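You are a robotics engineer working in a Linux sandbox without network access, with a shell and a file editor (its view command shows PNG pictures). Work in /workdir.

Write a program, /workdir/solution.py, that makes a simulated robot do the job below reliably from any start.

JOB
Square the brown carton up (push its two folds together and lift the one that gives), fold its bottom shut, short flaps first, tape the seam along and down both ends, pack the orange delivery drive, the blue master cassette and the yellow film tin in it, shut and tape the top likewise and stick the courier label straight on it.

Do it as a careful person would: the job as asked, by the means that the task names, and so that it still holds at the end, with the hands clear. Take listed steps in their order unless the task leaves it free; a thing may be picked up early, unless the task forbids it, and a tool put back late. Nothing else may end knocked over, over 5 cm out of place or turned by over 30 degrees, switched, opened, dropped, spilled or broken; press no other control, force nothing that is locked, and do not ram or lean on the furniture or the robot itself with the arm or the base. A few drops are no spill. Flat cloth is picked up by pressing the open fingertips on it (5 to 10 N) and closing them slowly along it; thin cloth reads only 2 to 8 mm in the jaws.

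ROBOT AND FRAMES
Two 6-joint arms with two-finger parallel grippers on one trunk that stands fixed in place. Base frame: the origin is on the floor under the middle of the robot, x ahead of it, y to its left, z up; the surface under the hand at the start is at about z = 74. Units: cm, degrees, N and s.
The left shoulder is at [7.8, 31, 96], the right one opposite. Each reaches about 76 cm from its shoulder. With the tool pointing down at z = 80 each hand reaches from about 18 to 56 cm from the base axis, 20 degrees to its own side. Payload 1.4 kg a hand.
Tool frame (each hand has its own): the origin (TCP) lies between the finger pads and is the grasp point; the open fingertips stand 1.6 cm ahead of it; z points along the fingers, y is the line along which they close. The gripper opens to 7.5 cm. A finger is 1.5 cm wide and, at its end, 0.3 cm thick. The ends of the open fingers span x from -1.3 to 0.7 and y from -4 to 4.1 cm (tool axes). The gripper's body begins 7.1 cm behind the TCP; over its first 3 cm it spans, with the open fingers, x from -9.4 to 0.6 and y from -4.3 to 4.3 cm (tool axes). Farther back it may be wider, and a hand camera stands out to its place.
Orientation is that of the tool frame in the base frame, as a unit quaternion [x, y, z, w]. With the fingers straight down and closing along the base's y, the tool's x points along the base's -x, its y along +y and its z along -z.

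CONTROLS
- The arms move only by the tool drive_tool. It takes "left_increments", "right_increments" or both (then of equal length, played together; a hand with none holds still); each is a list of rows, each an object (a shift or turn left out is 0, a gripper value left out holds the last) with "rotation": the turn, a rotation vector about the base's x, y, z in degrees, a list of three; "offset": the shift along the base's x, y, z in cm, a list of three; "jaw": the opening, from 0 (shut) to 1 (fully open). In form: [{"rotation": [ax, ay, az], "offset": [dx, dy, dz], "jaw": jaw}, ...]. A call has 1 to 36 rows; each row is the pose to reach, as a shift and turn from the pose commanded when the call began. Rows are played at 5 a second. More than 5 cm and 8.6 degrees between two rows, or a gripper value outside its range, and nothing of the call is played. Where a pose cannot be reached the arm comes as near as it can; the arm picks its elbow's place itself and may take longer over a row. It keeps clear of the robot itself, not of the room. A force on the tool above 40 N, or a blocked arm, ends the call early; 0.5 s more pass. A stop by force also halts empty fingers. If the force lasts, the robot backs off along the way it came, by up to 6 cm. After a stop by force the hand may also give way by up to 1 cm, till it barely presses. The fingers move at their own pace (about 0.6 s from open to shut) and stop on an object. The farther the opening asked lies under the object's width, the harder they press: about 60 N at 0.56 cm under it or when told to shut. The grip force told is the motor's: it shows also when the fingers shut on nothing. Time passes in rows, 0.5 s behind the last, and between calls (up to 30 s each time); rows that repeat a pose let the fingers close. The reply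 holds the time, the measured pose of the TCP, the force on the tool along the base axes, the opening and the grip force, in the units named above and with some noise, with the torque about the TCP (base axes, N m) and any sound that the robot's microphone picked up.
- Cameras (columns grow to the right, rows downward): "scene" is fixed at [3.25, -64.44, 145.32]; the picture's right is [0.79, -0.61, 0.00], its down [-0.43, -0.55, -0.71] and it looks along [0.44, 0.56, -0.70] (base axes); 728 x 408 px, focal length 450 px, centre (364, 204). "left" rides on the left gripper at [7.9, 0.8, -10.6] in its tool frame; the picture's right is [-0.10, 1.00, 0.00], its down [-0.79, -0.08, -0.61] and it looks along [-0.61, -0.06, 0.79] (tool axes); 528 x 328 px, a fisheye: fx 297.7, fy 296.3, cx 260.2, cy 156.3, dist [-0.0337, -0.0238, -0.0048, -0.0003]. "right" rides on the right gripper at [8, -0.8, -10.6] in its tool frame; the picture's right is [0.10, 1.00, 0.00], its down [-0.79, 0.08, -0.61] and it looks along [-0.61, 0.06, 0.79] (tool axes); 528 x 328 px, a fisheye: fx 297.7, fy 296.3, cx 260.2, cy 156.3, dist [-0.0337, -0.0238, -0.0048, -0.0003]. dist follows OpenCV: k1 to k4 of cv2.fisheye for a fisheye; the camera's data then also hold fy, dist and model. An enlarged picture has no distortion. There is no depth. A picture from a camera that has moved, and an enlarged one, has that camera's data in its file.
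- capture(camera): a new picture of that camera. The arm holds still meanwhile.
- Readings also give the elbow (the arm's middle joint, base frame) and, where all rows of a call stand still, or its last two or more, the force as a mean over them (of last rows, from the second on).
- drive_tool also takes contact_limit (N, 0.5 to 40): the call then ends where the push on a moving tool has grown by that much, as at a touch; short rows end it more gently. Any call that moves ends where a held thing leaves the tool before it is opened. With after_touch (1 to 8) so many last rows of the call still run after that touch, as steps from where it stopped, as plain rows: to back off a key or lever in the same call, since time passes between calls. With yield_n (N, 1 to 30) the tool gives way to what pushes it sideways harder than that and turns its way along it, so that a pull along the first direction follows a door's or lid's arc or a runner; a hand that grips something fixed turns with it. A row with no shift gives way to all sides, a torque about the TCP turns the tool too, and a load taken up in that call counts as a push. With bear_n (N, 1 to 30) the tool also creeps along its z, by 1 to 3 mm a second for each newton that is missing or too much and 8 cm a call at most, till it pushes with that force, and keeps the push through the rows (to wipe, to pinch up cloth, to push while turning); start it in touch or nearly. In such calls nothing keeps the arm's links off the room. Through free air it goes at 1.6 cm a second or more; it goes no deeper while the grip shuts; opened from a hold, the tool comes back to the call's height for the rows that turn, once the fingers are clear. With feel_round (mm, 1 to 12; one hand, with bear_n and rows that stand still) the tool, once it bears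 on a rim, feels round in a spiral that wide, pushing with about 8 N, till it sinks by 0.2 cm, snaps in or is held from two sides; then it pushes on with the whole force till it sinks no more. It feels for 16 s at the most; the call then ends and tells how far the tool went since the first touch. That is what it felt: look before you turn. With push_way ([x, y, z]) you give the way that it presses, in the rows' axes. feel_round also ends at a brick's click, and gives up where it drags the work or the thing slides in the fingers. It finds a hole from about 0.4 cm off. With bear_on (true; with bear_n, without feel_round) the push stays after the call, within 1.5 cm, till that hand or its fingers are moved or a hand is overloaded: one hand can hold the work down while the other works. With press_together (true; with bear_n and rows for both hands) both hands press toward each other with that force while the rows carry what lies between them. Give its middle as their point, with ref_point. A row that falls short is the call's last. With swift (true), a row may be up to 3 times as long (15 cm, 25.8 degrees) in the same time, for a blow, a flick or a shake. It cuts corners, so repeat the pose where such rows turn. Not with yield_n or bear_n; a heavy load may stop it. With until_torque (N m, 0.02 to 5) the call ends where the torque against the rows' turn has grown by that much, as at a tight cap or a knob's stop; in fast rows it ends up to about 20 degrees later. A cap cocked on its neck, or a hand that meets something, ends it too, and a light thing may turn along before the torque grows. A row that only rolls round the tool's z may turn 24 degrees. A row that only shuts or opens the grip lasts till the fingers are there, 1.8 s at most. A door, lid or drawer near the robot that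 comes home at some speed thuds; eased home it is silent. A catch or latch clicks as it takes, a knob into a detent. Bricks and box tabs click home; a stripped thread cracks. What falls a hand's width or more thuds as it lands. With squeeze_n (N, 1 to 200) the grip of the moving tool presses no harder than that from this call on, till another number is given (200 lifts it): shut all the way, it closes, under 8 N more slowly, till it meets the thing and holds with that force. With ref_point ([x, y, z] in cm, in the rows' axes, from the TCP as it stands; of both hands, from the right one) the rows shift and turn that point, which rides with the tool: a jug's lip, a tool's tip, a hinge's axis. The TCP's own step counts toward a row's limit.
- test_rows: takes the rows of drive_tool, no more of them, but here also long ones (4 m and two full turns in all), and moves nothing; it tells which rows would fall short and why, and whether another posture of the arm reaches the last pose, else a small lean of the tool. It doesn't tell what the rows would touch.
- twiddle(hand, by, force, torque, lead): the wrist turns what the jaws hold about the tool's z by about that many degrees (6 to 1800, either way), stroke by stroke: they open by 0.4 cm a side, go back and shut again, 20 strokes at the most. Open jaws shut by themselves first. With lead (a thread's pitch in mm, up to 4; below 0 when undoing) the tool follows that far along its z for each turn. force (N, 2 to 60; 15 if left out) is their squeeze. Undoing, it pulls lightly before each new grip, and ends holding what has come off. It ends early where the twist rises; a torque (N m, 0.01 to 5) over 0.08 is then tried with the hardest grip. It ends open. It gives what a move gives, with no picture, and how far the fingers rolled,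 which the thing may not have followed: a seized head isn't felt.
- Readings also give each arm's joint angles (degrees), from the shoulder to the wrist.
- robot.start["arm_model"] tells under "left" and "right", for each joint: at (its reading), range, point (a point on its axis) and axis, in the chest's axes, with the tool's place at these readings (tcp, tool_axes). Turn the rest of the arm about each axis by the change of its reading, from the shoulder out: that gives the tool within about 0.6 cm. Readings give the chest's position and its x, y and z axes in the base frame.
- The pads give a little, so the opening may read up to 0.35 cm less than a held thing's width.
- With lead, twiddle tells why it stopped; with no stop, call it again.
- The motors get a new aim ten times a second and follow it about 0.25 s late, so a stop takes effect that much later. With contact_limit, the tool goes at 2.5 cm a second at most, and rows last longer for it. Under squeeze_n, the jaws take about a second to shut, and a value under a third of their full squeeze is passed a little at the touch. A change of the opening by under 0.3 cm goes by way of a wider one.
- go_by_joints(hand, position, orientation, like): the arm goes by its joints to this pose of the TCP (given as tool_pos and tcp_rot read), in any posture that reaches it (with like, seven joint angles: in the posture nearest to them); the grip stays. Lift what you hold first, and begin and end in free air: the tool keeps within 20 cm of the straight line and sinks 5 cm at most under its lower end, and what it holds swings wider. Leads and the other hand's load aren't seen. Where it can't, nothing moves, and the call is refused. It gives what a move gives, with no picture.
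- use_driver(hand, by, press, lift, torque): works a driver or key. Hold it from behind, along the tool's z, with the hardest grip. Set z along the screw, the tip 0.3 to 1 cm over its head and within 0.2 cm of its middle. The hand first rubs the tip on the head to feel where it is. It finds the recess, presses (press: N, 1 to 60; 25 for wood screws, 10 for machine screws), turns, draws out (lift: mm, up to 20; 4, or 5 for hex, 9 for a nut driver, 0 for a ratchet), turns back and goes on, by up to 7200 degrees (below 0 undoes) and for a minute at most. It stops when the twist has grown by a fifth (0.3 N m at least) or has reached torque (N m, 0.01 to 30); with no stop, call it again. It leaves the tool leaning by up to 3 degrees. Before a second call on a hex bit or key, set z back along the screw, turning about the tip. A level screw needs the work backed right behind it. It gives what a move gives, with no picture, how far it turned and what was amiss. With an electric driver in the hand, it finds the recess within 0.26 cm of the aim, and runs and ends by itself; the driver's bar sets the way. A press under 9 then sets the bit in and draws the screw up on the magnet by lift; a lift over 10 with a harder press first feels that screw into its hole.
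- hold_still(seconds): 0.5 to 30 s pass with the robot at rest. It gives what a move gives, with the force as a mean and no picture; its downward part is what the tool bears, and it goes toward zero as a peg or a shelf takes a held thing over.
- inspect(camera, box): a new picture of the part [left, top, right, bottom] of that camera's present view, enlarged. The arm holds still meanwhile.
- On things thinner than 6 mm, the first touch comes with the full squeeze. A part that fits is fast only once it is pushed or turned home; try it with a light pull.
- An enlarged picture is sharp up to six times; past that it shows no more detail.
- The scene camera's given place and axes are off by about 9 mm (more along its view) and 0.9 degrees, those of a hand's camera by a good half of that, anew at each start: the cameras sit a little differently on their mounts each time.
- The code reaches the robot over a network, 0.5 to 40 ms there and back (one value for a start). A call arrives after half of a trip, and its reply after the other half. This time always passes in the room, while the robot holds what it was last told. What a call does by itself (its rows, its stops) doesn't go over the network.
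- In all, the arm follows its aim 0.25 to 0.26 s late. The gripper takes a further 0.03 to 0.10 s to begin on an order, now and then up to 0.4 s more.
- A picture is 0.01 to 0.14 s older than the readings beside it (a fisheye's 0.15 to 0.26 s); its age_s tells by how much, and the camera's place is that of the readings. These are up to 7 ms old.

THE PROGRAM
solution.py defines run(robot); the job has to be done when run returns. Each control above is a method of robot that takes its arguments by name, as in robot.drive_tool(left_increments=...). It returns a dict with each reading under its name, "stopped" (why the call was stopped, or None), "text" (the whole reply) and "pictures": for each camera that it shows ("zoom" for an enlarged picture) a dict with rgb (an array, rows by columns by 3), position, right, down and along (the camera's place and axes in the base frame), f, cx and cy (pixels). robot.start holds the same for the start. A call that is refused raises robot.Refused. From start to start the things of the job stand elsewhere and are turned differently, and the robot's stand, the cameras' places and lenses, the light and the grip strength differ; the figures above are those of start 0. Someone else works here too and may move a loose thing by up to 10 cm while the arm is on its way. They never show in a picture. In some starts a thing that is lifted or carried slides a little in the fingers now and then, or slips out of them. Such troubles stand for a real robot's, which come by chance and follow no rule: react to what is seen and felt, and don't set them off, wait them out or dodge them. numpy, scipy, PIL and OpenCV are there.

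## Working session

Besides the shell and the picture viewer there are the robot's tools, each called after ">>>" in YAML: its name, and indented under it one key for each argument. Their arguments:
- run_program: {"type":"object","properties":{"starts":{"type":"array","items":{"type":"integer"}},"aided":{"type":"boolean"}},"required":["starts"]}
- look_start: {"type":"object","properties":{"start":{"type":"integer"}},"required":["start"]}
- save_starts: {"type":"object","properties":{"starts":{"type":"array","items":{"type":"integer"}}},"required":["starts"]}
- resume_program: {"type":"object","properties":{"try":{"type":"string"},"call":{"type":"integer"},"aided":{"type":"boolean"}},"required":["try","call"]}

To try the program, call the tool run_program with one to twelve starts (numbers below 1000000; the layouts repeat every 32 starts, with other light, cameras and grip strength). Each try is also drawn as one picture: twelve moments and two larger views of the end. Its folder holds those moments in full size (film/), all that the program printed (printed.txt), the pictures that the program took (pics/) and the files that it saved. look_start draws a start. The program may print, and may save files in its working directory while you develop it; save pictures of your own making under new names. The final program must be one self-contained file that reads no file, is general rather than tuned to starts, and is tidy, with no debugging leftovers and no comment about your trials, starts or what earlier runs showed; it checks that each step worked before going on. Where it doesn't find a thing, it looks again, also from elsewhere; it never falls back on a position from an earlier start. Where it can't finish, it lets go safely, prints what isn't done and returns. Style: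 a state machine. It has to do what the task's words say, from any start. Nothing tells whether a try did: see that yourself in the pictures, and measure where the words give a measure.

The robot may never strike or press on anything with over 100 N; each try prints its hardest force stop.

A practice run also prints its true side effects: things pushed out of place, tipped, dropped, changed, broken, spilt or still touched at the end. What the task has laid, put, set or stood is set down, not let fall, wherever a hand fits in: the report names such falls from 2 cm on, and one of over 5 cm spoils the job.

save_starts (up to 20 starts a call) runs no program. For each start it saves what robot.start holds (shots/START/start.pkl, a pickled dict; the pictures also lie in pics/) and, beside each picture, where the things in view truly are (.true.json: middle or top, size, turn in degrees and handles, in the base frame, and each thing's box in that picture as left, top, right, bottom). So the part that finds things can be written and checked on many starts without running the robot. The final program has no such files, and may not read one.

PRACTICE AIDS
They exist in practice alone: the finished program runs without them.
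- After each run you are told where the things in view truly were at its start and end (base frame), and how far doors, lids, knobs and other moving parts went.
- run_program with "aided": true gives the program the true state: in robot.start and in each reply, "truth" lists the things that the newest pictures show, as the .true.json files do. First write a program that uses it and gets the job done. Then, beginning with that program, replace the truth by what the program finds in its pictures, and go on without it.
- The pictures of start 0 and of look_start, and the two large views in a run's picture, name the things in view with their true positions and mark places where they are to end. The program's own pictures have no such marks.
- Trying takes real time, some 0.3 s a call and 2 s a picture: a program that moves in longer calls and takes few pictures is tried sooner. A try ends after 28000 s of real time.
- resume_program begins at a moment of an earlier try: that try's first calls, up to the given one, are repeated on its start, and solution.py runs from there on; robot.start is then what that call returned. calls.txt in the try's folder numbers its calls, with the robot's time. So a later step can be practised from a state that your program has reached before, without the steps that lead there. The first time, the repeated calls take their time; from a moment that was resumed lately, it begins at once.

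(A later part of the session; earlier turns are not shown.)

```bash
cd /workdir && cat src/d_camera.py src/e_eyes.py src/z_dev.py
```

```text
# ---------------------------------------------------------------- pictures

def ramp(values, low, high):
    """0 at `low`, rising evenly to 1 at `high`."""
    return np.clip((values - low) / (high - low), 0.0, 1.0)


# Hue is the direction of (log R/G, log G/B) in degrees and strength is its length: (hue from, hue to, least strength).
COLOURS = {"card": (33, 69, 0.27), "red": (-10, 27, 0.45), "orange": (38, 66, 0.55), "yellow": (75, 100, 0.4),
           "blue": (-150, -95, 0.17), "gun": (-10, 70, 0.5)}


class View:
    """A picture with its camera. `doubt` is how far the camera may be off, in cm and degrees."""

    def __init__(self, rgb, pose, focal, centre, doubt, dist=None, seen=None, grey=None):
        self.rgb, self.pose, self.focal, self.centre, self.doubt, self.dist = rgb, pose, focal, centre, doubt, dist
        self.seen = np.ones(rgb.shape[:2], np.uint8) if seen is None else seen
        self.smooth = cv2.GaussianBlur(rgb.astype(np.float32), (0, 0), 0.9)
        chroma = -np.diff(np.log(self.smooth + 4), axis=-1)
        if grey is None:
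            pale = chroma[(np.abs(chroma).max(-1) < 0.25) & (self.smooth.min(-1) > 70) & (self.smooth.max(-1) < 250)]
            grey = np.median(pale[np.argsort(pale.sum(1))[:len(pale) * 2 // 3]], 0) if len(pale) > 99 else np.zeros(2)
        self.grey = grey
        red, green = np.moveaxis(chroma - grey, -1, 0).astype(np.float32)
        self.hue, self.strength = np.degrees(np.arctan2(green, red)), np.hypot(red, green)

    @classmethod
    def of(cls, picture, doubt):
        axes = np.array([picture["right"], picture["down"], picture["along"]], float).T
        return cls(np.ascontiguousarray(picture["rgb"]),
                   Pose(picture["position"], Rotation.from_matrix(axes).as_matrix()),
                   vec(picture["f"], picture.get("fy", picture["f"])), vec(picture["cx"], picture["cy"]) - 0.5, doubt,
                   np.array(picture["dist"], float) if picture.get("model") == "fisheye" else None)

    def _bent(self, angle):
        return angle * np.polyval([*self.dist[::-1], 1.0], angle ** 2)

    def project(self, points, pose=None):
        """Pixels of base-frame points."""
        local = (pose or self.pose).inv() @ points
        if self.dist is None:
            return local[..., :2] / np.maximum(local[..., 2:], 1.0) * self.focal + self.centre
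        radius = np.maximum(np.linalg.norm(local[..., :2], axis=-1, keepdims=True), 1e-9)
        angle = np.minimum(np.arctan2(radius, local[..., 2:]), 1.35)
        return local[..., :2] / radius * self._bent(angle) * self.focal + self.centre

    def rays(self, pixels):
        flat = (np.asarray(pixels, float) - self.centre) / self.focal
        if self.dist is not None:
            radius = np.maximum(np.linalg.norm(flat, axis=-1, keepdims=True), 1e-9)
            angles = np.linspace(0, 1.35, 300)
            flat = flat / radius * np.tan(np.interp(radius, self._bent(angles), angles))
        return np.concatenate([flat, np.ones_like(flat[..., :1])], -1) @ self.pose.R.T

    def on_level(self, pixels, height):
        """Where the pixels' rays meet a level plane."""
        rays = self.rays(pixels)
        return self.pose.p + rays * (height - self.pose.p[2]) / np.minimum(rays[..., 2:], -1e-3)

    def sample(self, points, image=None):
        """An image's values at a grid of base-frame points; 0 outside it."""
        pixels = self.project(points).astype(np.float32)
        return cv2.remap(self.rgb if image is None else image, pixels, None, cv2.INTER_LINEAR)

    def facing(self, point, radius, half=200):
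        """The picture as a straight lens aimed at `point` would show it, `radius` cm to all sides."""
        along = unit(point - self.pose.p)
        right = unit(np.cross(self.pose.R[:, 1], along))
        axes = np.array([right, np.cross(along, right), along]).T
        steps = np.arange(-half, half + 1) * radius / half
        grid = point + np.stack(np.meshgrid(steps, steps), -1) @ axes[:, :2].T
        focal = np.linalg.norm(point - self.pose.p) * half / radius
        seen = cv2.erode(self.sample(grid, self.seen), np.ones((5, 5), np.uint8))
        return View(self.sample(grid), Pose(self.pose.p, axes), vec(focal, focal), vec(half, half), self.doubt,
                    seen=seen, grey=self.grey)

    def colour(self, name):
        """For each pixel, from -1 (not that colour) to 1 (that colour); 0 where it is hidden."""
        low, high, least = COLOURS[name]
        share = np.minimum(ramp(self.hue, low - 4, low + 4), ramp(self.hue, high + 4, high - 4))
        return (2 * np.minimum(share, ramp(self.strength, 0.7 * least, 1.3 * least)) - 1) * self.seen


def silhouette(view, parts, pose=None):
    """The mask that convex parts cover, and the edges of their outlines as pairs of corner numbers."""
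    mask, edges, first = np.zeros(view.seen.shape, np.uint8), [], 0
    for part in parts:
        pixels = view.project(part, pose).astype(np.float32)
        hull = cv2.convexHull(pixels, returnPoints=False).ravel()
        cv2.fillConvexPoly(mask, np.round(pixels[hull] * 16).astype(np.int32), 1, shift=4)
        edges.append(first + np.stack([hull, np.roll(hull, -1)], 1))
        first += len(part)
    return mask, np.vstack(edges)


class Sighting:
    """One view's part in a fit: the camera's correction, and where the thing's outline shows in the picture."""

    SPACING, WINDOW = 5.0, 4

    def __init__(self, view, colour):
        self.view, self.colour = view, colour
        self.shift = np.zeros(6)
        self.spread = np.repeat(view.doubt, 3)

    def camera(self, shift):
        return Pose(self.view.pose.p + shift[:3], from_rotvec(shift[3:]) @ self.view.pose.R)

    def trace(self, parts, reach):
        """Look across the expected outline, `reach` pixels each way, for where the colour ends."""
        view, pose = self.view, self.camera(self.shift)
        mask, edges = silhouette(view, parts, pose)
        corners = view.project(np.vstack(parts), pose)
        along = corners[edges[:, 1]] - corners[edges[:, 0]]
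        lengths = np.linalg.norm(along, axis=1) + 1e-6
        places = np.interp(np.arange(1, lengths.sum(), self.SPACING), np.r_[0, lengths.cumsum()], np.arange(len(edges) + 1))
        edge, share = places.astype(int), places[:, None] % 1
        pixels = corners[edges[edge, 0]] + share * along[edge]
        normals = along[edge, ::-1] * (1, -1) / lengths[edge, None]
        steps = np.arange(-reach - self.WINDOW - 1, reach + self.WINDOW + 2)
        grid = (pixels[:, None] + steps[:, None] * normals[:, None]).astype(np.float32)
        covered, seen, colour, rgb = (cv2.remap(image, grid, None, cv2.INTER_LINEAR)
                                      for image in (mask, view.seen, self.colour, view.smooth))
        kernel = -np.sign(np.arange(-self.WINDOW, self.WINDOW + 1.0))[None] / (2 * self.WINDOW)
        seen = cv2.erode(seen, np.ones(kernel.shape, np.uint8))
        fall = np.maximum(cv2.filter2D(colour, -1, kernel), 0) * seen * (np.abs(steps) <= reach)
        slope = np.linalg.norm(np.gradient(rgb, axis=1), axis=-1)
        score = fall * slope * np.exp(-0.5 * (steps / reach) ** 2)
        peak = slope ** 3 * (np.abs(steps - steps[score.argmax(1), None]) <= 2) + 1e-9
        misses = peak @ steps / peak.sum(1)
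        outer = (covered[:, (steps >= 2) & (steps <= 5)].max(1) == 0) & (seen[:, len(steps) // 2] > 0)
        self.ends, self.share, self.normals = edges[edge][outer], share[outer], normals[outer]
        self.targets = ((pixels * normals).sum(1) + misses)[outer]
        self.weights = ramp(fall[np.arange(len(fall)), score.argmax(1)], 0.15, 0.5)[outer]

    def misses(self, corners, shift):
        points = corners[self.ends[:, 0]] * (1 - self.share) + corners[self.ends[:, 1]] * self.share
        return (self.view.project(points, self.camera(shift)) * self.normals).sum(1) - self.targets


def refine(sightings, shape, values, guess, spread, reaches=(14, 10, 7, 5, 4, 3)):
    """Fit a shape's values and the cameras' corrections to the outlines; returns them with the share that agrees."""
    values, size = np.array(values, float), len(values)
    spreads = np.concatenate([spread] + [sighting.spread for sighting in sightings])
    for reach in reaches:
        for sighting in sightings:
            sighting.trace(shape(values), reach)
        for _ in range(2):
            corners = [np.vstack(shape(values + step)) for step in 0.01 * np.eye(size + 1, size)]
            normal = np.diag(spreads ** -2.0)
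            pull = np.concatenate([values - guess] + [sighting.shift for sighting in sightings]) / spreads ** 2
            for k, sighting in enumerate(sightings):
                misses = sighting.misses(corners[-1], sighting.shift)
                J = np.zeros((len(spreads), len(misses)))
                J[:size] = [sighting.misses(moved, sighting.shift) - misses for moved in corners[:-1]]
                J[size + 6 * k:][:6] = [sighting.misses(corners[-1], sighting.shift + step) - misses
                                        for step in 0.01 * np.eye(6)]
                J /= 0.01
                weights = sighting.weights / (1 + (3 * misses / reach) ** 2) ** 2 / (1.5 + 0.3 * reach) ** 2
                normal += J * weights @ J.T
                pull += J * weights @ misses
            step = np.linalg.solve(normal, -pull)
            values += step[:size]
            for k, sighting in enumerate(sightings):
                sighting.shift = sighting.shift + step[size + 6 * k:][:6]
    corners = np.vstack(shape(values))
    agrees = np.concatenate([(np.abs(s.misses(corners, s.shift)) < 2.0) * s.weights for s in sightings])
    return values, agrees.sum() / max(len(agrees), 30)
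# ---------------------------------------------------------------- finding things

class Eyes:
    def __init__(self, arms, pilot):
        self.arms, self.pilot = arms, pilot
        self.front = None

    def lookout(self, hand, target, distance, aside=0.0):
        """A step from which the hand's camera sees the target past the fingers."""
        outward = self.pilot.outward(hand, target) + aside

        def plan(yaw, pitch, share):
            sight = vec(8.0, 0, -10.6) + share * distance * turn(Y, -23) @ Z
            return [{hand: placing(sight, target, turn(Z, outward - SIDE[hand] * yaw) @ turn(Y, -pitch) @ DOWN)}]

        return self.pilot.steps(plan, self.pilot.solids(), yaw=(0, 15, -15, 30, -30, 45), pitch=(18, 28, 8, 38, -2, -12),
                                share=(1.0, 0.85, 1.2))[0]

    def locate(self, thing, hands=HANDS, distance=None):
        corners = np.vstack(thing.parts())
        target = (corners.min(0) + corners.max(0)) / 2
        distance = distance or 20 + np.linalg.norm(corners - target, axis=1).max()
        self.pilot.go({hand: self.lookout(hand, target, distance)[hand] for hand in hands})
        self.measure(thing, hands)

# ---------------- development only ----------------
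import pickle, os, time, glob
np.set_printoptions(precision=2, suppress=True, linewidth=200)
_LOG = None
def log(*a):
    global _LOG
    if _LOG is None: _LOG = open('log.txt', 'a')
    print(*a, file=_LOG, flush=True)

class Spy:
    """Wraps robot: numbers calls, keeps truth, saves everything."""
    def __init__(self, robot, resume=None):
        self._r = robot; self.Refused = robot.Refused; self.start = dict(robot.start); self.n = 0
        self.T = {}; self.rec = []; self.saved = None
        if resume:
            d = glob.glob('/workdir/runs/%03d_*' % resume[0])[0]; self.n = resume[1]
            self.rec = [r for r in pickle.load(open(d + '/rec.pkl', 'rb')) if r['n'] <= self.n]
            if 'arm_model' not in self.start: self.start['arm_model'] = self.rec[0]['reply']['arm_model']
            for r in self.rec:
                self._truth(r['reply'])
            for r in self.rec[::-1]:
                if 'left_tool_pos' in r['reply']:
                    for k, v in r['reply'].items(): self.start.setdefault(k, v)
                    break
            self.saved = self.rec[-1].get('state')
        else:
            self.rec.append(dict(n=0, name='start', args={}, reply=self._strip(self.start)))
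        self._truth(self.start)
    def _strip(self, r):
        r = dict(r); r['pictures'] = {c: {k: v for k, v in p.items() if k != 'rgb'} for c, p in r.get('pictures', {}).items()}
        return r
    def _truth(self, r):
        self.fresh = set()
        for t in r.get('truth', []) or []:
            n = t['name'].replace('brown carton ', '').replace('brown ', ''); self.T[n] = t; self.fresh.add(n)
    def __getattr__(self, name):
        f = getattr(self._r, name)
        def call(**k):
            try: r = f(**k)
            except self.Refused as e:
                self.n += 1; log('REFUSED', name, e); raise
            self.n += 1; self._truth(r)
            self.rec.append(dict(n=self.n, name=name, args=k, reply=self._strip(r)))
            for c, p in r.get('pictures', {}).items():
                os.makedirs('my', exist_ok=True); cv2.imwrite('my/%03d_%s.png' % (self.n, k.get('camera', c)), p['rgb'][:, :, ::-1])
            if r.get('stopped'): log('  #%d stopped: %s' % (self.n, r['stopped']))
            for line in r['text'].split('\n'):
                if not line.startswith(('t:', 'left_', 'right_', 'chest', 'taken', 'stops so far')) and 'joints allow' not in line and 'times; it' not in line and line != r.get('stopped'): log('  #%d' % self.n, line[:200])
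            return r
        return call
    def save(self):
        pickle.dump(self.rec, open('rec.pkl', 'wb'))
    def carton(self):
        T = self.T
        def a(n): return ('%d' % T[n]['now'] + ('' if n in self.fresh else '?')) if n in T else '-'
        if 'left wall' not in T: return ''
        try: B, th = true_box(T, self.fresh)
        except Exception: return 'box?'
        return ('box %s y%.0f r%.0f p%.0f th%.0f bot %s top %s' % (','.join('%.1f' % x for x in B.p), heading(B.R[:, 0]) - 90, math.degrees(math.asin(B.R[2, 0])), math.degrees(math.atan2(B.R[2, 1], B.R[2, 2])), th,
            '/'.join(a(w + ' bottom flap') for w in ('left', 'right', 'front', 'back')), '/'.join(a(w + ' top flap') for w in ('left', 'right', 'front', 'back')))).replace('/0?', '/0').replace(' 0?', ' 0').replace(' bot 0/0/0/0', '').replace(' top 0/0/0/0', '')

def proj(p,P):
    d=P-p['position']; z=d@p['along']; return p['cx']+p['f']*(d@p['right'])/z, p['cy']+p['f']*(d@p['down'])/z
def snap(s,c,cm=22):
    sc=s.rec[0]['reply']['pictures']['scene']; c=np.array(c,float)
    w=min(203,cm*sc['f']/((c-sc['position'])@sc['along']))
    u,v=proj(sc,c); u=min(max(u,w*1.78),728-w*1.78); v=min(max(v,w),408-w)
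    return s.inspect(camera='scene',box=[int(u-w*1.78),int(v-w),int(u+w*1.78),int(v+w)])

def true_box(T, names=None):
    """Carton frame from truth: x to left wall, y front->back, z to top; origin at centre. Returns pose, shear angle."""
    names = names if names is not None else T
    th = next((T[w]['now'] if w != 'back wall' else 180 - T[w]['now'] for w in ('left wall', 'right wall', 'back wall') if w in names), T['left wall']['now'])
    d = vec(-math.cos(math.radians(th)), math.sin(math.radians(th)), 0); n = vec(d[1], -d[0], 0)
    mid = {'front': -6.5 * d - .175 * Y, 'back': 6.5 * d + .175 * Y, 'left': 10 * X + .175 * n, 'right': -10 * X - .175 * n}
    a, b = [], []
    for k, m in mid.items():
        w = 'carton' if k == 'front' else k + ' wall'
        if w in names: a.append(m); b.append(T[w]['centre'])
        for e, sg in (('top', 1), ('bottom', -1)):
            f = '%s %s flap' % (k, e)
            if f in names: a.append(m + sg * (4.8 if k in ('front', 'back') else 4.45) * Z); b.append(T[f]['pivot'])
    a, b = np.array(a), np.array(b)
    R = Rotation.align_vectors(b - b.mean(0), a - a.mean(0))[0].as_matrix()
    return Pose(b.mean(0) - R @ a.mean(0), R), th


def f1(v, n=1): return ','.join('%.*f' % (n, x) for x in v)
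TRUE_NAME = {'delivery drive': 'orange delivery drive', 'film tin': 'yellow film tin', 'master cassette': 'blue master cassette', 'tape gun': 'red tape gun'}
def true_values(T, fresh, thing, lying=None):
    if thing.name == 'carton':
        try: B, th = true_box(T, fresh); assert len([n for n in fresh if 'flap' in n or 'wall' in n]) > 3
        except Exception: B, th = true_box(T)
        if thing.lying if lying is None else lying: return vec(*(B @ (-6.5 * spoke(180 - th)))[:2], heading(B.R[:, 0]), th)
        return vec(*B.p[:2], heading(B.R[:, 0]), th if B.R[2, 2] > 0 else 180 - th)
    if thing.name == 'label feeder':
        t = T.setdefault('label0', T['courier label']); return vec(*t['centre'][:2], t['yaw'] + 90)
    t = T[TRUE_NAME[thing.name]]; p = np.array(t['centre'], float)
    if thing.name == 'tape gun': p = p + turn(Z, t['yaw']) @ vec(3.4, .85, 0)
    return vec(*p[:2], t.get('yaw', 0))

def status(job, tag=''):
    A = job.arms; s = A.robot; t = '#%d t%.0f %s ' % (s.n, A.reading['t'], tag)
    try: B, th = true_box(s.T, s.fresh)
    except Exception: B = Pose()
    if abs(B.R[2, 2]) > 0.97: B = Pose(B.p + 4.98 * Z, turn(Z, wrap(heading(B.R[:, 0]) - 30, 180) + 30))
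    for h in HANDS:
        gun = A.load[h][0] > 3; pt = Gun.TAPING_HOLD.inv() @ Gun.ROLLER if gun else TIP; p = B.inv() @ (A.pose(h) @ pt)
        if np.linalg.norm(p) < 25: t += '%s[%s] F%s w%.1f| ' % (h[0].upper(), f1(p), f1(B.R.T @ A.push(h, pt), 1 if gun else 0), A.width(h))
        if gun and 'red tape gun' in s.fresh:
            g = s.T['red tape gun']; c = np.array(g['centre']); E = A.pose(h) @ Gun.TAPING_HOLD.inv()
            R = Rotation.align_vectors([unit(c - g['handles'][0])], [E.R @ unit(vec(9.35, 1.75, 0))])[0].as_matrix() @ E.R
            t += 'true %s a%.0f| ' % (f1(B.inv() @ (c + R @ vec(14.1, -5, 0))), heading((-R[2, 0], R[:, 0] @ B.R[:, 0])))
    log(t, s.carton())

def snapshot(job, state):
    A = job.arms; s, r, mv = A.robot, A.reading, A.__dict__.pop('move', None); A.robot = A.reading = None
    def enc(o):
        if isinstance(o, Pose): return ('Pose', o.__dict__)
        if isinstance(o, Thing): return ('Thing', o.name)
        if isinstance(o, dict): return {k: enc(v) for k, v in o.items()}
        if isinstance(o, list): return [enc(v) for v in o]
        return o
    plain = lambda o: {k: enc(v) for k, v in o.__dict__.items() if not isinstance(v, (Arms, Pilot, Eyes)) and k not in ('robot', 'reading', 'model') and not callable(v)}
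    d = dict(state=state, job=plain(job), arms=plain(A), pilot=plain(job.pilot), eyes=plain(job.eyes), bias={h: A.model[h].bias for h in HANDS},
             things={t.name: {k: v for k, v in t.__dict__.items() if k in ('values', 'lying', 'floored', 'upper', 'base')} for t in all_things(job)})
    s.rec[-1]['state'] = pickle.dumps(d); A.robot, A.reading = s, r
    if mv: A.move = mv
def all_things(job): return [v for v in job.__dict__.values() if isinstance(v, Thing)] + job.items
def restore(job, saved):
    d = pickle.loads(saved); names = {t.name: t for t in all_things(job)}
    def dec(o):
        if isinstance(o, tuple) and len(o) == 2 and isinstance(o[0], str): return Pose(**o[1]) if o[0] == 'Pose' else names[o[1]]
        if isinstance(o, dict): return {k: dec(v) for k, v in o.items()}
        if isinstance(o, list): return [dec(v) for v in o]
        return o
    for k, o in (('job', job), ('arms', job.arms), ('pilot', job.pilot), ('eyes', job.eyes)): o.__dict__.update(dec(d[k]))
    for h in HANDS: job.arms.model[h].bias = d['bias'][h]
    for n, v in d['things'].items(): names[n].__dict__.update(v)
    return d['state']

def trace_moves(job, states):
    A = job.arms; inner = A.move
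    def move(*a, **k):
        import sys; f = sys._getframe(1).f_code.co_name
        try: inner(*a, **k)
        finally:
            if f in states: status(job, f[:5])
    A.move = move

def drive(job, state, until=None):
    """Plain loop over the states, without retries."""
    while state:
        t0 = time.process_time(); name = state.__name__; state = state()
        status(job, '== %s cpu%.0f' % (name, time.process_time() - t0)); snapshot(job, state and state.__name__)
        if not REPLICA: job.arms.robot.save()
        if until and until(job, name): break
```

```bash
cd /workdir && cat exp/a1.py exp/r1.py exp/r2.py exp/x.py tools/build.py tools/rrun.py tools/last.sh tools/lib.py tools/mont.py
```

```text
import json
def aided(s):
    job=Job(s); E=job.eyes
    c=s.rec[0]['reply']['truth']; c=[t for t in c if t['name']=='yellow film tin'][0]['centre']
    def tin(n):
        for cam in ('scene','left','right'):
            for t in json.load(open('/workdir/shots/%s/pics/000_%s.true.json'%(n,cam)))['things']:
                if t['name']=='yellow film tin': return t['centre']
    L=json.load(open('/workdir/tools/layouts.json')); lay=L[min(L,key=lambda n:np.linalg.norm(np.subtract(tin(n),c)))]
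    def measure(thing,hands=()):
        for h in hands: s.capture(camera=h)
        thing.values=true_values(s.T,s.fresh,thing)
    def survey(*a):
        job.gun.values=vec(*lay['gun'])+(3.4,1,0); f=lay['feeder']; job.feeder.values=vec(*(vec(*f[:2],0)-3.3*spoke(f[2]+90))[:2],f[2]+90)
        for t in [job.carton]+job.items: measure(t)
        E.locate(job.gun,['right']); E.front=lay['table'][0]
    sh=s.T.get('yellow t-shirt',{}).get('centre',[lay['table'][0]+26,56.3])
    def bare(p): return np.min([p[...,0]-lay['table'][0],lay['table'][0]+41-p[...,0],np.maximum(sh[1]-10-p[...,1],sh[0]-14-p[...,0])],0)
    E.measure,E.survey,E.bare_table=measure,survey,bare
    return job
def main(s):
    job=aided(s); trace_moves(job,OPT.get('t','').split(','))
    _d=job.drag
    def drag(item,way):
        _d(item,way); t=s.T[TRUE_NAME[item.name]]
        log('  drag',item.name,[f1(w[:2],0) for w in way],'->',f1(t['centre'][:2]),t['yaw'])
    job.drag=drag
    def until(job,name):
        if name=='plan': log('  flat',f1(job.flat_place.p[:2]),'tape',f1(job.tape_place.p[:2]),'%.0f'%heading(job.tape_place.R[:,0]),'pack',f1(job.pack_place.p[:2]),'%.0f'%heading(job.pack_place.R[:,0]))
        if name=='pack':
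            B,_=true_box(s.T,s.fresh); log('  ',[f1(B.inv()@s.T[TRUE_NAME[t.name]]['centre'])+' t%.0f'%s.T[TRUE_NAME[t.name]]['tilt'] for t in job.items if t not in job.unpacked])
        if name in OPT.get('v','').split(','): snap(s,true_box(s.T)[0].p,18)
        return name==OPT.get('u')
    drive(job,getattr(job,OPT.get('s') or restore(job,s.saved)) if s.saved else job.survey,until)
def main(s):
    job=Job(s); E=job.eyes; R=s._r; lay=R.lay; m=R.m
    def measure(thing,hands=None): thing.values=true_values(s.T,s.fresh,thing)
    def survey(*a):
        for t in all_things(job): measure(t)
        E.front=lay['table'][0]
    sh=R.T0.get('yellow t-shirt',{}).get('centre',[lay['table'][0]+26,56.3])
    def bare(p): return np.min([p[...,0]-lay['table'][0],lay['table'][0]+41-p[...,0],np.maximum(sh[1]-10-p[...,1],sh[0]-14-p[...,0])],0)
    E.measure,E.survey,E.bare_table=measure,survey,bare
    trace_moves(job,OPT.get('t','').split(','))
    tape=job.tape
    def taped():
        for w in('left','right','front','back'):
            j=w+(' top flap' if job.carton.floored else ' bottom flap')
            if w in('front','back'): m.joint(j).range[:]=(1.555,1.575)
        q=R.d.joint('left wall').qpos[0]; m.joint('left wall').range[:]=(q-.01,q+.01)
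        return tape()
    job.tape=taped
    def until(job,name):
        if name=='plan': log('  flat',f1(job.flat_place.p[:2]),'tape',f1(job.tape_place.p[:2]),'%.0f'%heading(job.tape_place.R[:,0]),'pack',f1(job.pack_place.p[:2]),'%.0f'%heading(job.pack_place.R[:,0]))
        if name=='clear': log('  ',[f1(t.values[:2],0) for t in job.items])
        if name=='pack':
            B,_=true_box(s.T); log('  ',[f1(B.inv()@s.T[TRUE_NAME[t.name]]['centre'])+' t%.0f'%s.T[TRUE_NAME[t.name]]['tilt'] for t in job.items if t not in job.unpacked])
        if name in OPT.get('v','').split(','): snap(s,true_box(s.T)[0].p,25)
        return name==OPT.get('u')
    drive(job,job.survey,until); log('! done t%.0f n%d'%(job.arms.reading['t'],s.n))
exec(open('/workdir/exp/r1.py').read())
_d=Job.drag
def drag(self,item,way):
    s=self.arms.robot; _d(self,item,way); t=s.T[TRUE_NAME[item.name]]
    log('  drag',item.name,[f1(w[:2],0) for w in way],'->',f1(t['centre'][:2]),'q',f1(self.arms.joints('left'),0))
Job.drag=drag
def main(s):
    A=Arms(s)
    def st(t): log('#%d'%s.n,t,f1(A.tip('left')),'F',f1(A.push('left')),A.reading['left_force'],'q',f1(A.joints('left'),0),'tin',s.T['yellow film tin']['centre'],'yellow film tin' in s.fresh)
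    for pitch,roll,f in ((55,90,4),(52,90,8)):
        c=np.array(s.T['yellow film tin']['centre'])+1.2*Z; e=spoke(150)
        at=lambda d,z=0,F=NOTHING:{'left':finger('left',c+d*e+z*Z,pitch,0,F,-30,roll)}
        A.move(at(-1,3)); A.move(at(-1),speed=5); st('on'); A.move(at(-1,0,-f*Z),speed=4); st('press'); snap(s,c,7)
        for d in (0,1,2):
            A.move(at(d,0,-f*Z+0.4*f*e),speed=3); st('d%d'%d)
        A.move(at(2),at(2,3),speed=5)
import sys,glob
# build.py exp/file.py [run call]
src=''.join(open(f).read()+'\n\n' for f in sorted(glob.glob('/workdir/src/*.py')))
OPT={a[1:].split('=')[0]:a.split('=')[1] for a in sys.argv if a[0]=='-'}; sys.argv=[a for a in sys.argv if a[0]!='-']
res=(int(sys.argv[2]),int(sys.argv[3])) if len(sys.argv)>3 else None
src+='\nREPLICA=False\nRESUME=%r\nOPT=%r\n'%(res,OPT)+open(sys.argv[1]).read()+'''

def run(robot):
    s = Spy(robot, RESUME)
    try: main(s)
    except Exception:
        import traceback; log(traceback.format_exc())
    finally: s.save()
'''
open('/workdir/solution.py','w').write(src); compile(src,'solution.py','exec')
# rrun.py exp.py start[:seed[:err]] ... [-q] [k=v]
import sys; exec(open('/workdir/tools/replica.py').read())
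os.chdir('/workdir/tmp'); quiet='-q' in sys.argv; PAR={a.split('=')[0]:float(a.split('=')[1]) for a in sys.argv if '=' in a and a[0]!='-'}; OPT={a[1:].split('=')[0]:a.split('=')[1] for a in sys.argv if '=' in a and a[0]=='-'}
OUT=[]
def log(*a): OUT.append(' '.join(str(x) for x in a))
def snap(s,c,cm=22,az=-150,el=25):
    if not quiet: s._r.view(c,az,el,span=cm*1.2)
RESUME=None; REPLICA=True
exec(compile(open('/workdir/'+sys.argv[1]).read(),sys.argv[1],'exec'))
def one(a):
    OUT.clear(); v=a.split(':'); R=Replica(int(v[0]),int(v[1]) if len(v)>1 else 0,float(v[2]) if len(v)>2 else float(len(v)>1),**PAR)
    s=Spy(R)
    try: main(s)
    except Exception as e:
        import traceback; log('!',traceback.format_exc()[-700:] if not quiet else repr(e))
    if R.frames: mont(R.frames,'/workdir/tmp/a.png',cols=min(4,len(R.frames)))
    return '\n'.join(['== %s %s'%(a,' '.join('%s %.3g'%kv for kv in R.P.items()))]+OUT) if not quiet else a+' '+' ; '.join(l.strip() for l in OUT if l.startswith('!') or 'stopped' in l or ('-h' in sys.argv and 'HIT' in l))
import multiprocessing as mp
with mp.Pool(2) as p:
    for o in p.imap(one,[a for a in sys.argv[2:] if a[0].isdigit()]): print(o,flush=True)
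#!/bin/bash
# last.sh [cols] [scale]: log of the newest run, montage of its pictures
cd /workdir; d=$(ls -d runs/* | tail -1); date +%H:%M; echo $d; cat $d/log.txt
ls $d/my/*.png >/dev/null 2>&1 && python3 tools/mont.py tmp/a.png $d/my/*.png -c ${1:-2} -s ${2:-1}
true
import glob as _g
for _f in sorted(_g.glob('/workdir/src/*.py')): exec(compile(open(_f).read(),_f,'exec'))
import json
def load_start(n):
    d=pickle.load(open(f'/workdir/shots/{n}/start.pkl','rb')); T={}
    for c in ['scene','left','right']:
        for t in json.load(open(f'/workdir/shots/{n}/pics/000_{c}.true.json'))['things']: T[t['name'].replace('brown carton ','').replace('brown ','')]=t
    return d,T
def rundir(n): return glob.glob('/workdir/runs/%03d_start%d'%n if isinstance(n,tuple) else '/workdir/runs/%03d_*'%n)[0]
def load_rec(n): return {r['n']:r for r in pickle.load(open(rundir(n)+'/rec.pkl','rb'))}
def load_pic(n,k,rec=None):
    r=(rec or load_rec(n))[k]; p=dict(next(iter(r['reply']['pictures'].values())))
    p['rgb']=cv2.imread(glob.glob(rundir(n)+'/my/%03d_*.png'%k)[0])[:,:,::-1].copy(); return p
def truth_of(r): return {t['name'].replace('brown carton ','').replace('brown ',''):t for t in r['reply'].get('truth',[])}
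_d,_=load_start(0)
MODEL={h:ArmModel(_d['arm_model'][h],Pose(_d['chest position'])) for h in HANDS}
def ortho(V,frame,xr,yr,ppc,grid=1):
    xs=np.arange(xr[0],xr[1],1/ppc); ys=np.arange(yr[0],yr[1],1/ppc)
    g=np.stack([*np.meshgrid(xs,ys),np.zeros((len(ys),len(xs)))],-1)
    im=V.sample(frame@g)[:,:,::-1].copy(); ov=im.copy()
    if grid:
        for x in range(int(math.ceil(xr[0]/grid))*grid,int(xr[1])+1,grid):
            k=int((x-xr[0])*ppc); cv2.line(ov,(k,0),(k,9999),(0,255,0),1); cv2.putText(im,str(x),(k,10),0,.33,(255,255,0))
        for y in range(int(math.ceil(yr[0]/grid))*grid,int(yr[1])+1,grid):
            k=int((y-yr[0])*ppc); cv2.line(ov,(0,k),(9999,k),(0,255,0),1); cv2.putText(im,str(y),(0,k),0,.33,(255,255,0))
    return cv2.addWeighted(im,.8,ov,.2,0)
import sys; sys.path.insert(0,'/workdir/tools')
from mont import mont
def tool_of(y,h): return Pose(y[h+'_tool_pos'],Rotation.from_quat(y[h+'_tcp_rot']).as_matrix())
TIP=vec(-.3,0,1.6)
def feas(h,P,seed=None,floor=74.5):
    M=MODEL[h]; q,miss=M.solve(P,4.0)
    if miss>0.5: return None,'ik'
    _,pts,_=M.chain(q)
    balls=[(P@vec(8.7,0,-11.6),2.0),(P@vec(-4.4,0,-14),3.2),(P@vec(-4.4,0,-19),3.5),(pts[3],4.5),(pts[4],4)]+[(P@vec(x,y,-8),.5) for x in(1,-10) for y in(-4.5,4.5)]
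    for p,r in balls:
        if p[2]-r<floor: return None,'table'
    if body_gap(M,q)<0: return None,'body'
    return q,''

def body_gap(M,q):
    P,pts,_=M.chain(q); g=[]
    for p,r in ((P@vec(8.7,0,-11.6),4.1),(pts[3],7.3),(pts[4],7.3),(P@vec(-4.4,0,-18),5.5),(P@vec(-4.4,0,-8),6.7)):
        g.append(np.hypot(max(p[0]-14.2,0),max(p[2]-84.5,0))-r); g.append(np.linalg.norm(np.r_[(p-pts[0])[:2],max(0,p[2]-96)])-5-r)
    return min(g)

def ik(h,p,R):
    """vectorised closed form; p (...,3), R (...,3,3) -> joints (...,6), room (deg), W, J4 point"""
    M=MODEL[h]; W=p+R@vec(-4.39,0,-16.62); b=M.points[0]; d=W-b
    q1=np.arctan2(d[...,1],d[...,0]); f=np.stack([np.cos(q1),np.sin(q1),0*q1],-1); l=np.stack([-np.sin(q1),np.cos(q1),0*q1],-1)
    z=R[...,2]; dot=lambda a,b:(a*b).sum(-1)
    q5=np.arcsin(np.clip(-dot(z,l),-1,1)); pit=np.arctan2(-z[...,2],dot(z,f)); e=f*np.cos(pit)[...,None]-Z*np.sin(pit)[...,None]
    x0=-f*np.sin(pit)[...,None]-Z*np.cos(pit)[...,None]; q6=np.arctan2(dot(np.cross(x0,R[...,0]),z),dot(x0,R[...,0]))
    J4=W-7.4*e; r=dot(J4-b,f)-2.0; hh=J4[...,2]-95.99; a,c=26.4,math.hypot(24.5,6); D=np.hypot(r,hh)
    cs=(D*D-a*a-c*c)/(2*a*c); bend=np.arccos(np.clip(cs,-1,1)); q2=np.arctan2(r,hh)-np.arctan2(c*np.sin(bend),a+c*np.cos(bend)); q3=bend+math.atan2(6,24.5)
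    q=np.degrees(np.stack([q1,q2,q3,pit-q2-q3+math.pi/2,q5+math.pi/2,q6],-1))
    rooms=np.minimum(q-M.low,M.high-q); rooms[...,2]=np.minimum(rooms[...,2],(a+c-0.5-D)*5)
    return q,rooms,W,J4
def room(h,P):
    q,rooms,W,J4=ik(h,P.p,P.R); b=MODEL[h].points[0]; g=[]
    for p,r in ((P@vec(8.7,0,-11.6),4.1),(J4,7.3),(W,7.3),(P@vec(-4.4,0,-8),6.7)):
        g.append(np.hypot(max(p[0]-14.2,0),max(p[2]-84.5,0))-r); g.append(np.linalg.norm(np.r_[(p-b)[:2],max(0,p[2]-96)])-5-r)
    v=list(rooms)+[5*min(g)]; k=int(np.argmin(v)); return v[k],'123456B'[k]
def ikf(h,p,R,loads):
    """closed-form joints plus commanded joints under loads [(force,point offset from p)]; rooms of both"""
    M=MODEL[h]; q,rooms,W,J4=ik(h,p,R); a=np.radians(q); f=np.stack([np.cos(a[...,0]),np.sin(a[...,0]),0*a[...,0]],-1); l=np.cross(Z,f)
    S=M.points[0]*vec(1,1,0)+96*Z+2*f; E=S+26.4*(f*np.sin(a[...,1:2])+Z*np.cos(a[...,1:2])); e=(W-J4)/7.4
    ax=[Z+0*f,l,l,l,np.cross(l,e),R[...,2]+0*f]; pt=[S-2*f,S,E,J4,W,W]
    dq=np.stack([sum((np.cross(ax[k],p+o-pt[k])*F).sum(-1) for F,o in loads) for k in range(6)],-1)/M.STIFFNESS
    return q,np.minimum(rooms,np.minimum(q+dq-M.low,M.high-q-dq)),W,dq
def truth_upto(rec,k):
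    T={}
    for n in sorted(rec):
        if n<=k: T.update(truth_of(rec[n]))
    return T
def draw(s,parts,txt=''):
    V=s.view; im=V.rgb[:,:,::-1].copy(); m,_=silhouette(V,parts,s.camera(s.shift)); im[V.seen==0]//=2
    cv2.drawContours(im,cv2.findContours(m,cv2.RETR_LIST,cv2.CHAIN_APPROX_NONE)[0],-1,(0,255,0),1); cv2.putText(im,txt,(2,12),0,.45,(0,255,255)); return im
import sys,cv2,numpy as np
def mont(files,out,cols=2,scale=1.0,crop=None,label=True):
    ims=[]
    for f in files:
        im=cv2.imread(f) if isinstance(f,str) else f
        if crop: im=im[crop[1]:crop[3],crop[0]:crop[2]]
        im=cv2.resize(im,None,fx=scale,fy=scale,interpolation=cv2.INTER_CUBIC if scale>1 else cv2.INTER_AREA)
        if label and isinstance(f,str): cv2.putText(im,f[-28:],(3,12),0,0.4,(0,255,255),1)
        ims.append(im)
    h=max(i.shape[0] for i in ims);w=max(i.shape[1] for i in ims)
    rows=(len(ims)+cols-1)//cols
    M=np.zeros((rows*h,cols*w,3),np.uint8)
    for k,i in enumerate(ims):
        M[k//cols*h:k//cols*h+i.shape[0],k%cols*w:k%cols*w+i.shape[1]]=i
    cv2.imwrite(out,M)
if __name__=='__main__':
    import argparse
    a=argparse.ArgumentParser();a.add_argument('out');a.add_argument('files',nargs='+');a.add_argument('-c',type=int,default=2);a.add_argument('-s',type=float,default=1);a.add_argument('--crop',type=int,nargs=4)
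    a=a.parse_args();mont(a.files,a.out,a.c,a.s,a.crop)
```

```bash
cd /workdir; ls runs old old/* tmp
```

```text
old:
exp
src
tools

old/exp:
e1.py
e10.py
e11.py
e12.py
e13.py
e14.py
e15.py
e16.py
e17.py
e18.py
e19.py
e2.py
e20.py
e21.py
e22.py
e23.py
e24.py
e25.py
e26.py
e27.py
e28.py
e3.py
e4.py
e5.py
e6.py
e7.py
e8.py
e9.py
gun.py

old/src:
a_core.py
b_camera.py
z_dev.py

old/tools:
build.py
last.sh
layouts.json
lib.py
mont.py
plan.py
replica.py
rrun.py

runs:
002_start7
003_start7
004_start7
005_start7
006_start7
007_start7
008_start7
009_start7
010_start7
011_start7
012_start7
013_start7
014_start7
015_start7
016_start7
017_start7
018_start7
019_start7
020_start7
021_start7
022_start7
023_start7
024_start7
025_start7
026_start7
027_start7
028_start7
029_start7
030_start7
031_start7
032_start7
033_start7
034_start7
035_start7
036_start7
037_start7
038_start1
038_start3
038_start4
038_start9
039_start0
039_start2
039_start7
039_start8
040_start7
041_start8
042_start8

tmp:
a.png
an.py
b.png
b_camera_old.py
cal.pkl
cal2.pkl
cal2.py
cal3.py
cal4.pkl
cal4.py
cal5.py
cal6.py
fing.py
g.py
k.py
lay.py
pk.py
q.py
t.py
tp.py
```

View /workdir/start0/pics/000_scene.png

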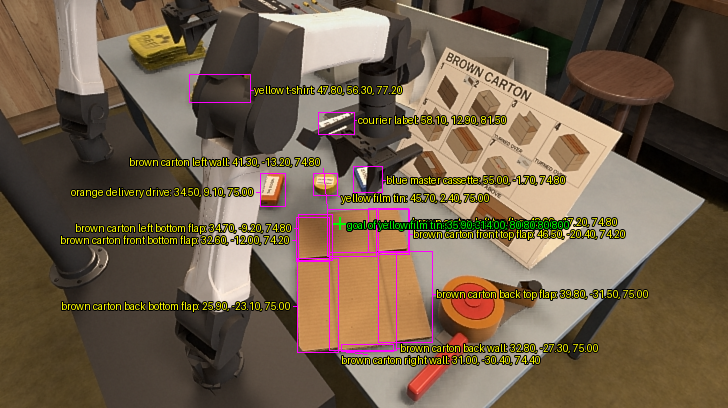

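```bash
cd /workdir && sed -i 's/((55,90,4),(52,90,8))/((55,-90,4),(52,-90,8))/' exp/x.py && python3 tools/build.py exp/x.py 41 17 && cat runs/041_start8/log.txt | head -40; cat tools/layouts.json
```

```text
#2 t2 == survey cpu0  box 48.3,-18.1,74.6 y-23 r0 p90 th2
#2 t2 == plan cpu0  box 48.3,-18.1,74.6 y-23 r0 p90 th2
  flat 49.0,-8.0 tape 51.0,-10.0 -43 pack 49.0,1.0 55
  drag delivery drive ['48,10', '48,36', '48,41'] -> 48.7,39.5 -78.0
  drag master cassette ['60,19', '54,24', '50,27'] -> 50.9,26.7 164.0
  drag film tin ['71,-5', '42,24', '41,37'] -> 69.0,-3.5 -123.0
  #24 stopped: stopped in row 7 (left hand): the force on the tool passed its limit at 40 N (the readings are from after the stop); the commanded pose is now the measured one
Traceback (most recent call last):
  File "solution.py", line 1460, in run
    try: main(s)
         ~~~~^^^
  File "solution.py", line 1455, in main
    drive(job,getattr(job,OPT.get('s') or restore(job,s.saved)) if s.saved else job.survey,until)
    ~~~~~^^^^^^^^^^^^^^^^^^^^^^^^^^^^^^^^^^^^^^^^^^^^^^^^^^^^^^^^^^^^^^^^^^^^^^^^^^^^^^^^^^^^^^^^
  File "solution.py", line 1412, in drive
    t0 = time.process_time(); name = state.__name__; state = state()
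                                                             ~~~~~^^
  File "solution.py", line 788, in clear
    self.make_handy(item, needed)
    ~~~~~~~~~~~~~~~^^^^^^^^^^^^^^
  File "solution.py", line 813, in make_handy
    self.drag(item, self.slide_way(item, goal, grid[::2]))
    ~~~~~~~~~^^^^^^^^^^^^^^^^^^^^^^^^^^^^^^^^^^^^^^^^^^^^^
  File "solution.py", line 1446, in drag
    _d(item,way); t=s.T[TRUE_NAME[item.name]]
    ~~^^^^^^^^^^
  File "solution.py", line 843, in drag
    self.arms.move(*steps[1:], speed=9)
    ~~~~~~~~~~~~~~^^^^^^^^^^^^^^^^^^^^^
  File "solution.py", line 1404, in move
    try: inner(*a, **k)
         ~~~~~^^^^^^^^^
  File "solution.py", line 245, in move
    self.play(chunk, jaws, options)
    ~~~~~~~~~^^^^^^^^^^^^^^^^^^^^^^
  File "solution.py", line 261, in play
    raise Trouble(self.reading["stopped"] or "a pose was out of reach")
<run_path>.Trouble: stopped in row 7 (left hand): the force on the tool passed its limit at 40 N (the readings are from after the stop); the commanded pose is now the measured one

{"0": {"carton": [39.50010266294887, -16.163159914622227, -121.0], "feeder": [61.37540230041636, 12.497831166763014, -97.0], "table": [21, -54], "leaflet": [70.7, -20, -90], "gun": [41.6, -41.85, 3]}, "1": {"carton": [37.992354272097984, -11.944794428244233, -103.0], "feeder": [61.37540230041636, 11.197831166763013, -97.0], "table": [22, -54], "leaflet": [70.7, -20, -90], "gun": [45.6, -39.85, 3]}, "2": {"carton": [39.368693836893556, -20.98814875769838, -83.0], "feeder": [60.73936970537729, 8.829669684742598, -79.0], "table": [21, -66], "leaflet": [71.7, -25, -90], "gun": [42.6, -57.85, 3]}, "3": {"carton": [37.67699196054675, -13.760980454275854, -84.0], "feeder": [62.00197589671079, 20.398342255478905, -76.0], "table": [27, -59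], "leaflet": [76.7, -24, -90], "gun": [47.6, -44.85, 3]}, "4": {"carton": [45.98976901109126, -0.9070228102746737, -86.0], "feeder": [71.59798972916302, 21.615168339118252, -88.0], "table": [34, -48], "leaflet": [84.7, -16, -90], "gun": [55.6, -38.85, 3]}, "5": {"carton": [52.094244045969205, -6.419811016220364, -93.0], "feeder": [64.8676128742199, 22.497308815549587, -57.0], "table": [28, -50], "leaflet": [77.7, -19, -90], "gun": [48.1, -37, 1]}, "6": {"carton": [47.08401773198533, -2.8339458804598356, -85.0], "feeder": [65.36602035278725, 25.353375215596046, -116.0], "table": [28, -43], "leaflet": [76.7, -8, -90], "gun": [50.1, -31.9, 6]}, "7": {"carton": [38.52283417048019, -2.7986022194185116, -79.0], "feeder": [62.591961365857415, 22.430196363355613, -86.0], "table": [26, -46], "leaflet": [76.7, -11, -90], "gun": [48.7, -35.6, 4]}, "8": {"carton": [50.76612038450025, -12.14107073965495, -113.0], "feeder": [79.53766601639305, 13.710587275985397, -113.0], "table": [38, -55], "leaflet": [87.7, -22, -90], "gun": [58.6, -42.85, 3]}, "9": {"carton": [49.197441473480204, -4.346577886150504, -92.0], "feeder": [64.53549718315607, 19.38598957640176, -53.0], "table": [30, -52], "leaflet": [78.7, -19, -90], "gun": [48.6, -39.85, 3]}, "10": {"carton": [42.54670900730082, -16.06351539803219, -70.0], "feeder": [59.397989729163015, 7.4848316608817465, -92.0], "table": [27, -55], "leaflet": [74.7, -26, -90], "gun": [45.9, -45, 0]}, "11": {"carton": [41.55688847041409, -15.387039989430587, -105.0], "feeder": [65.32794666229262, 15.121199111965579, -50.0], "table": [29, -54], "leaflet": [78.7, -20, -90], "gun": [50.6, -41.85, 3]}}
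```

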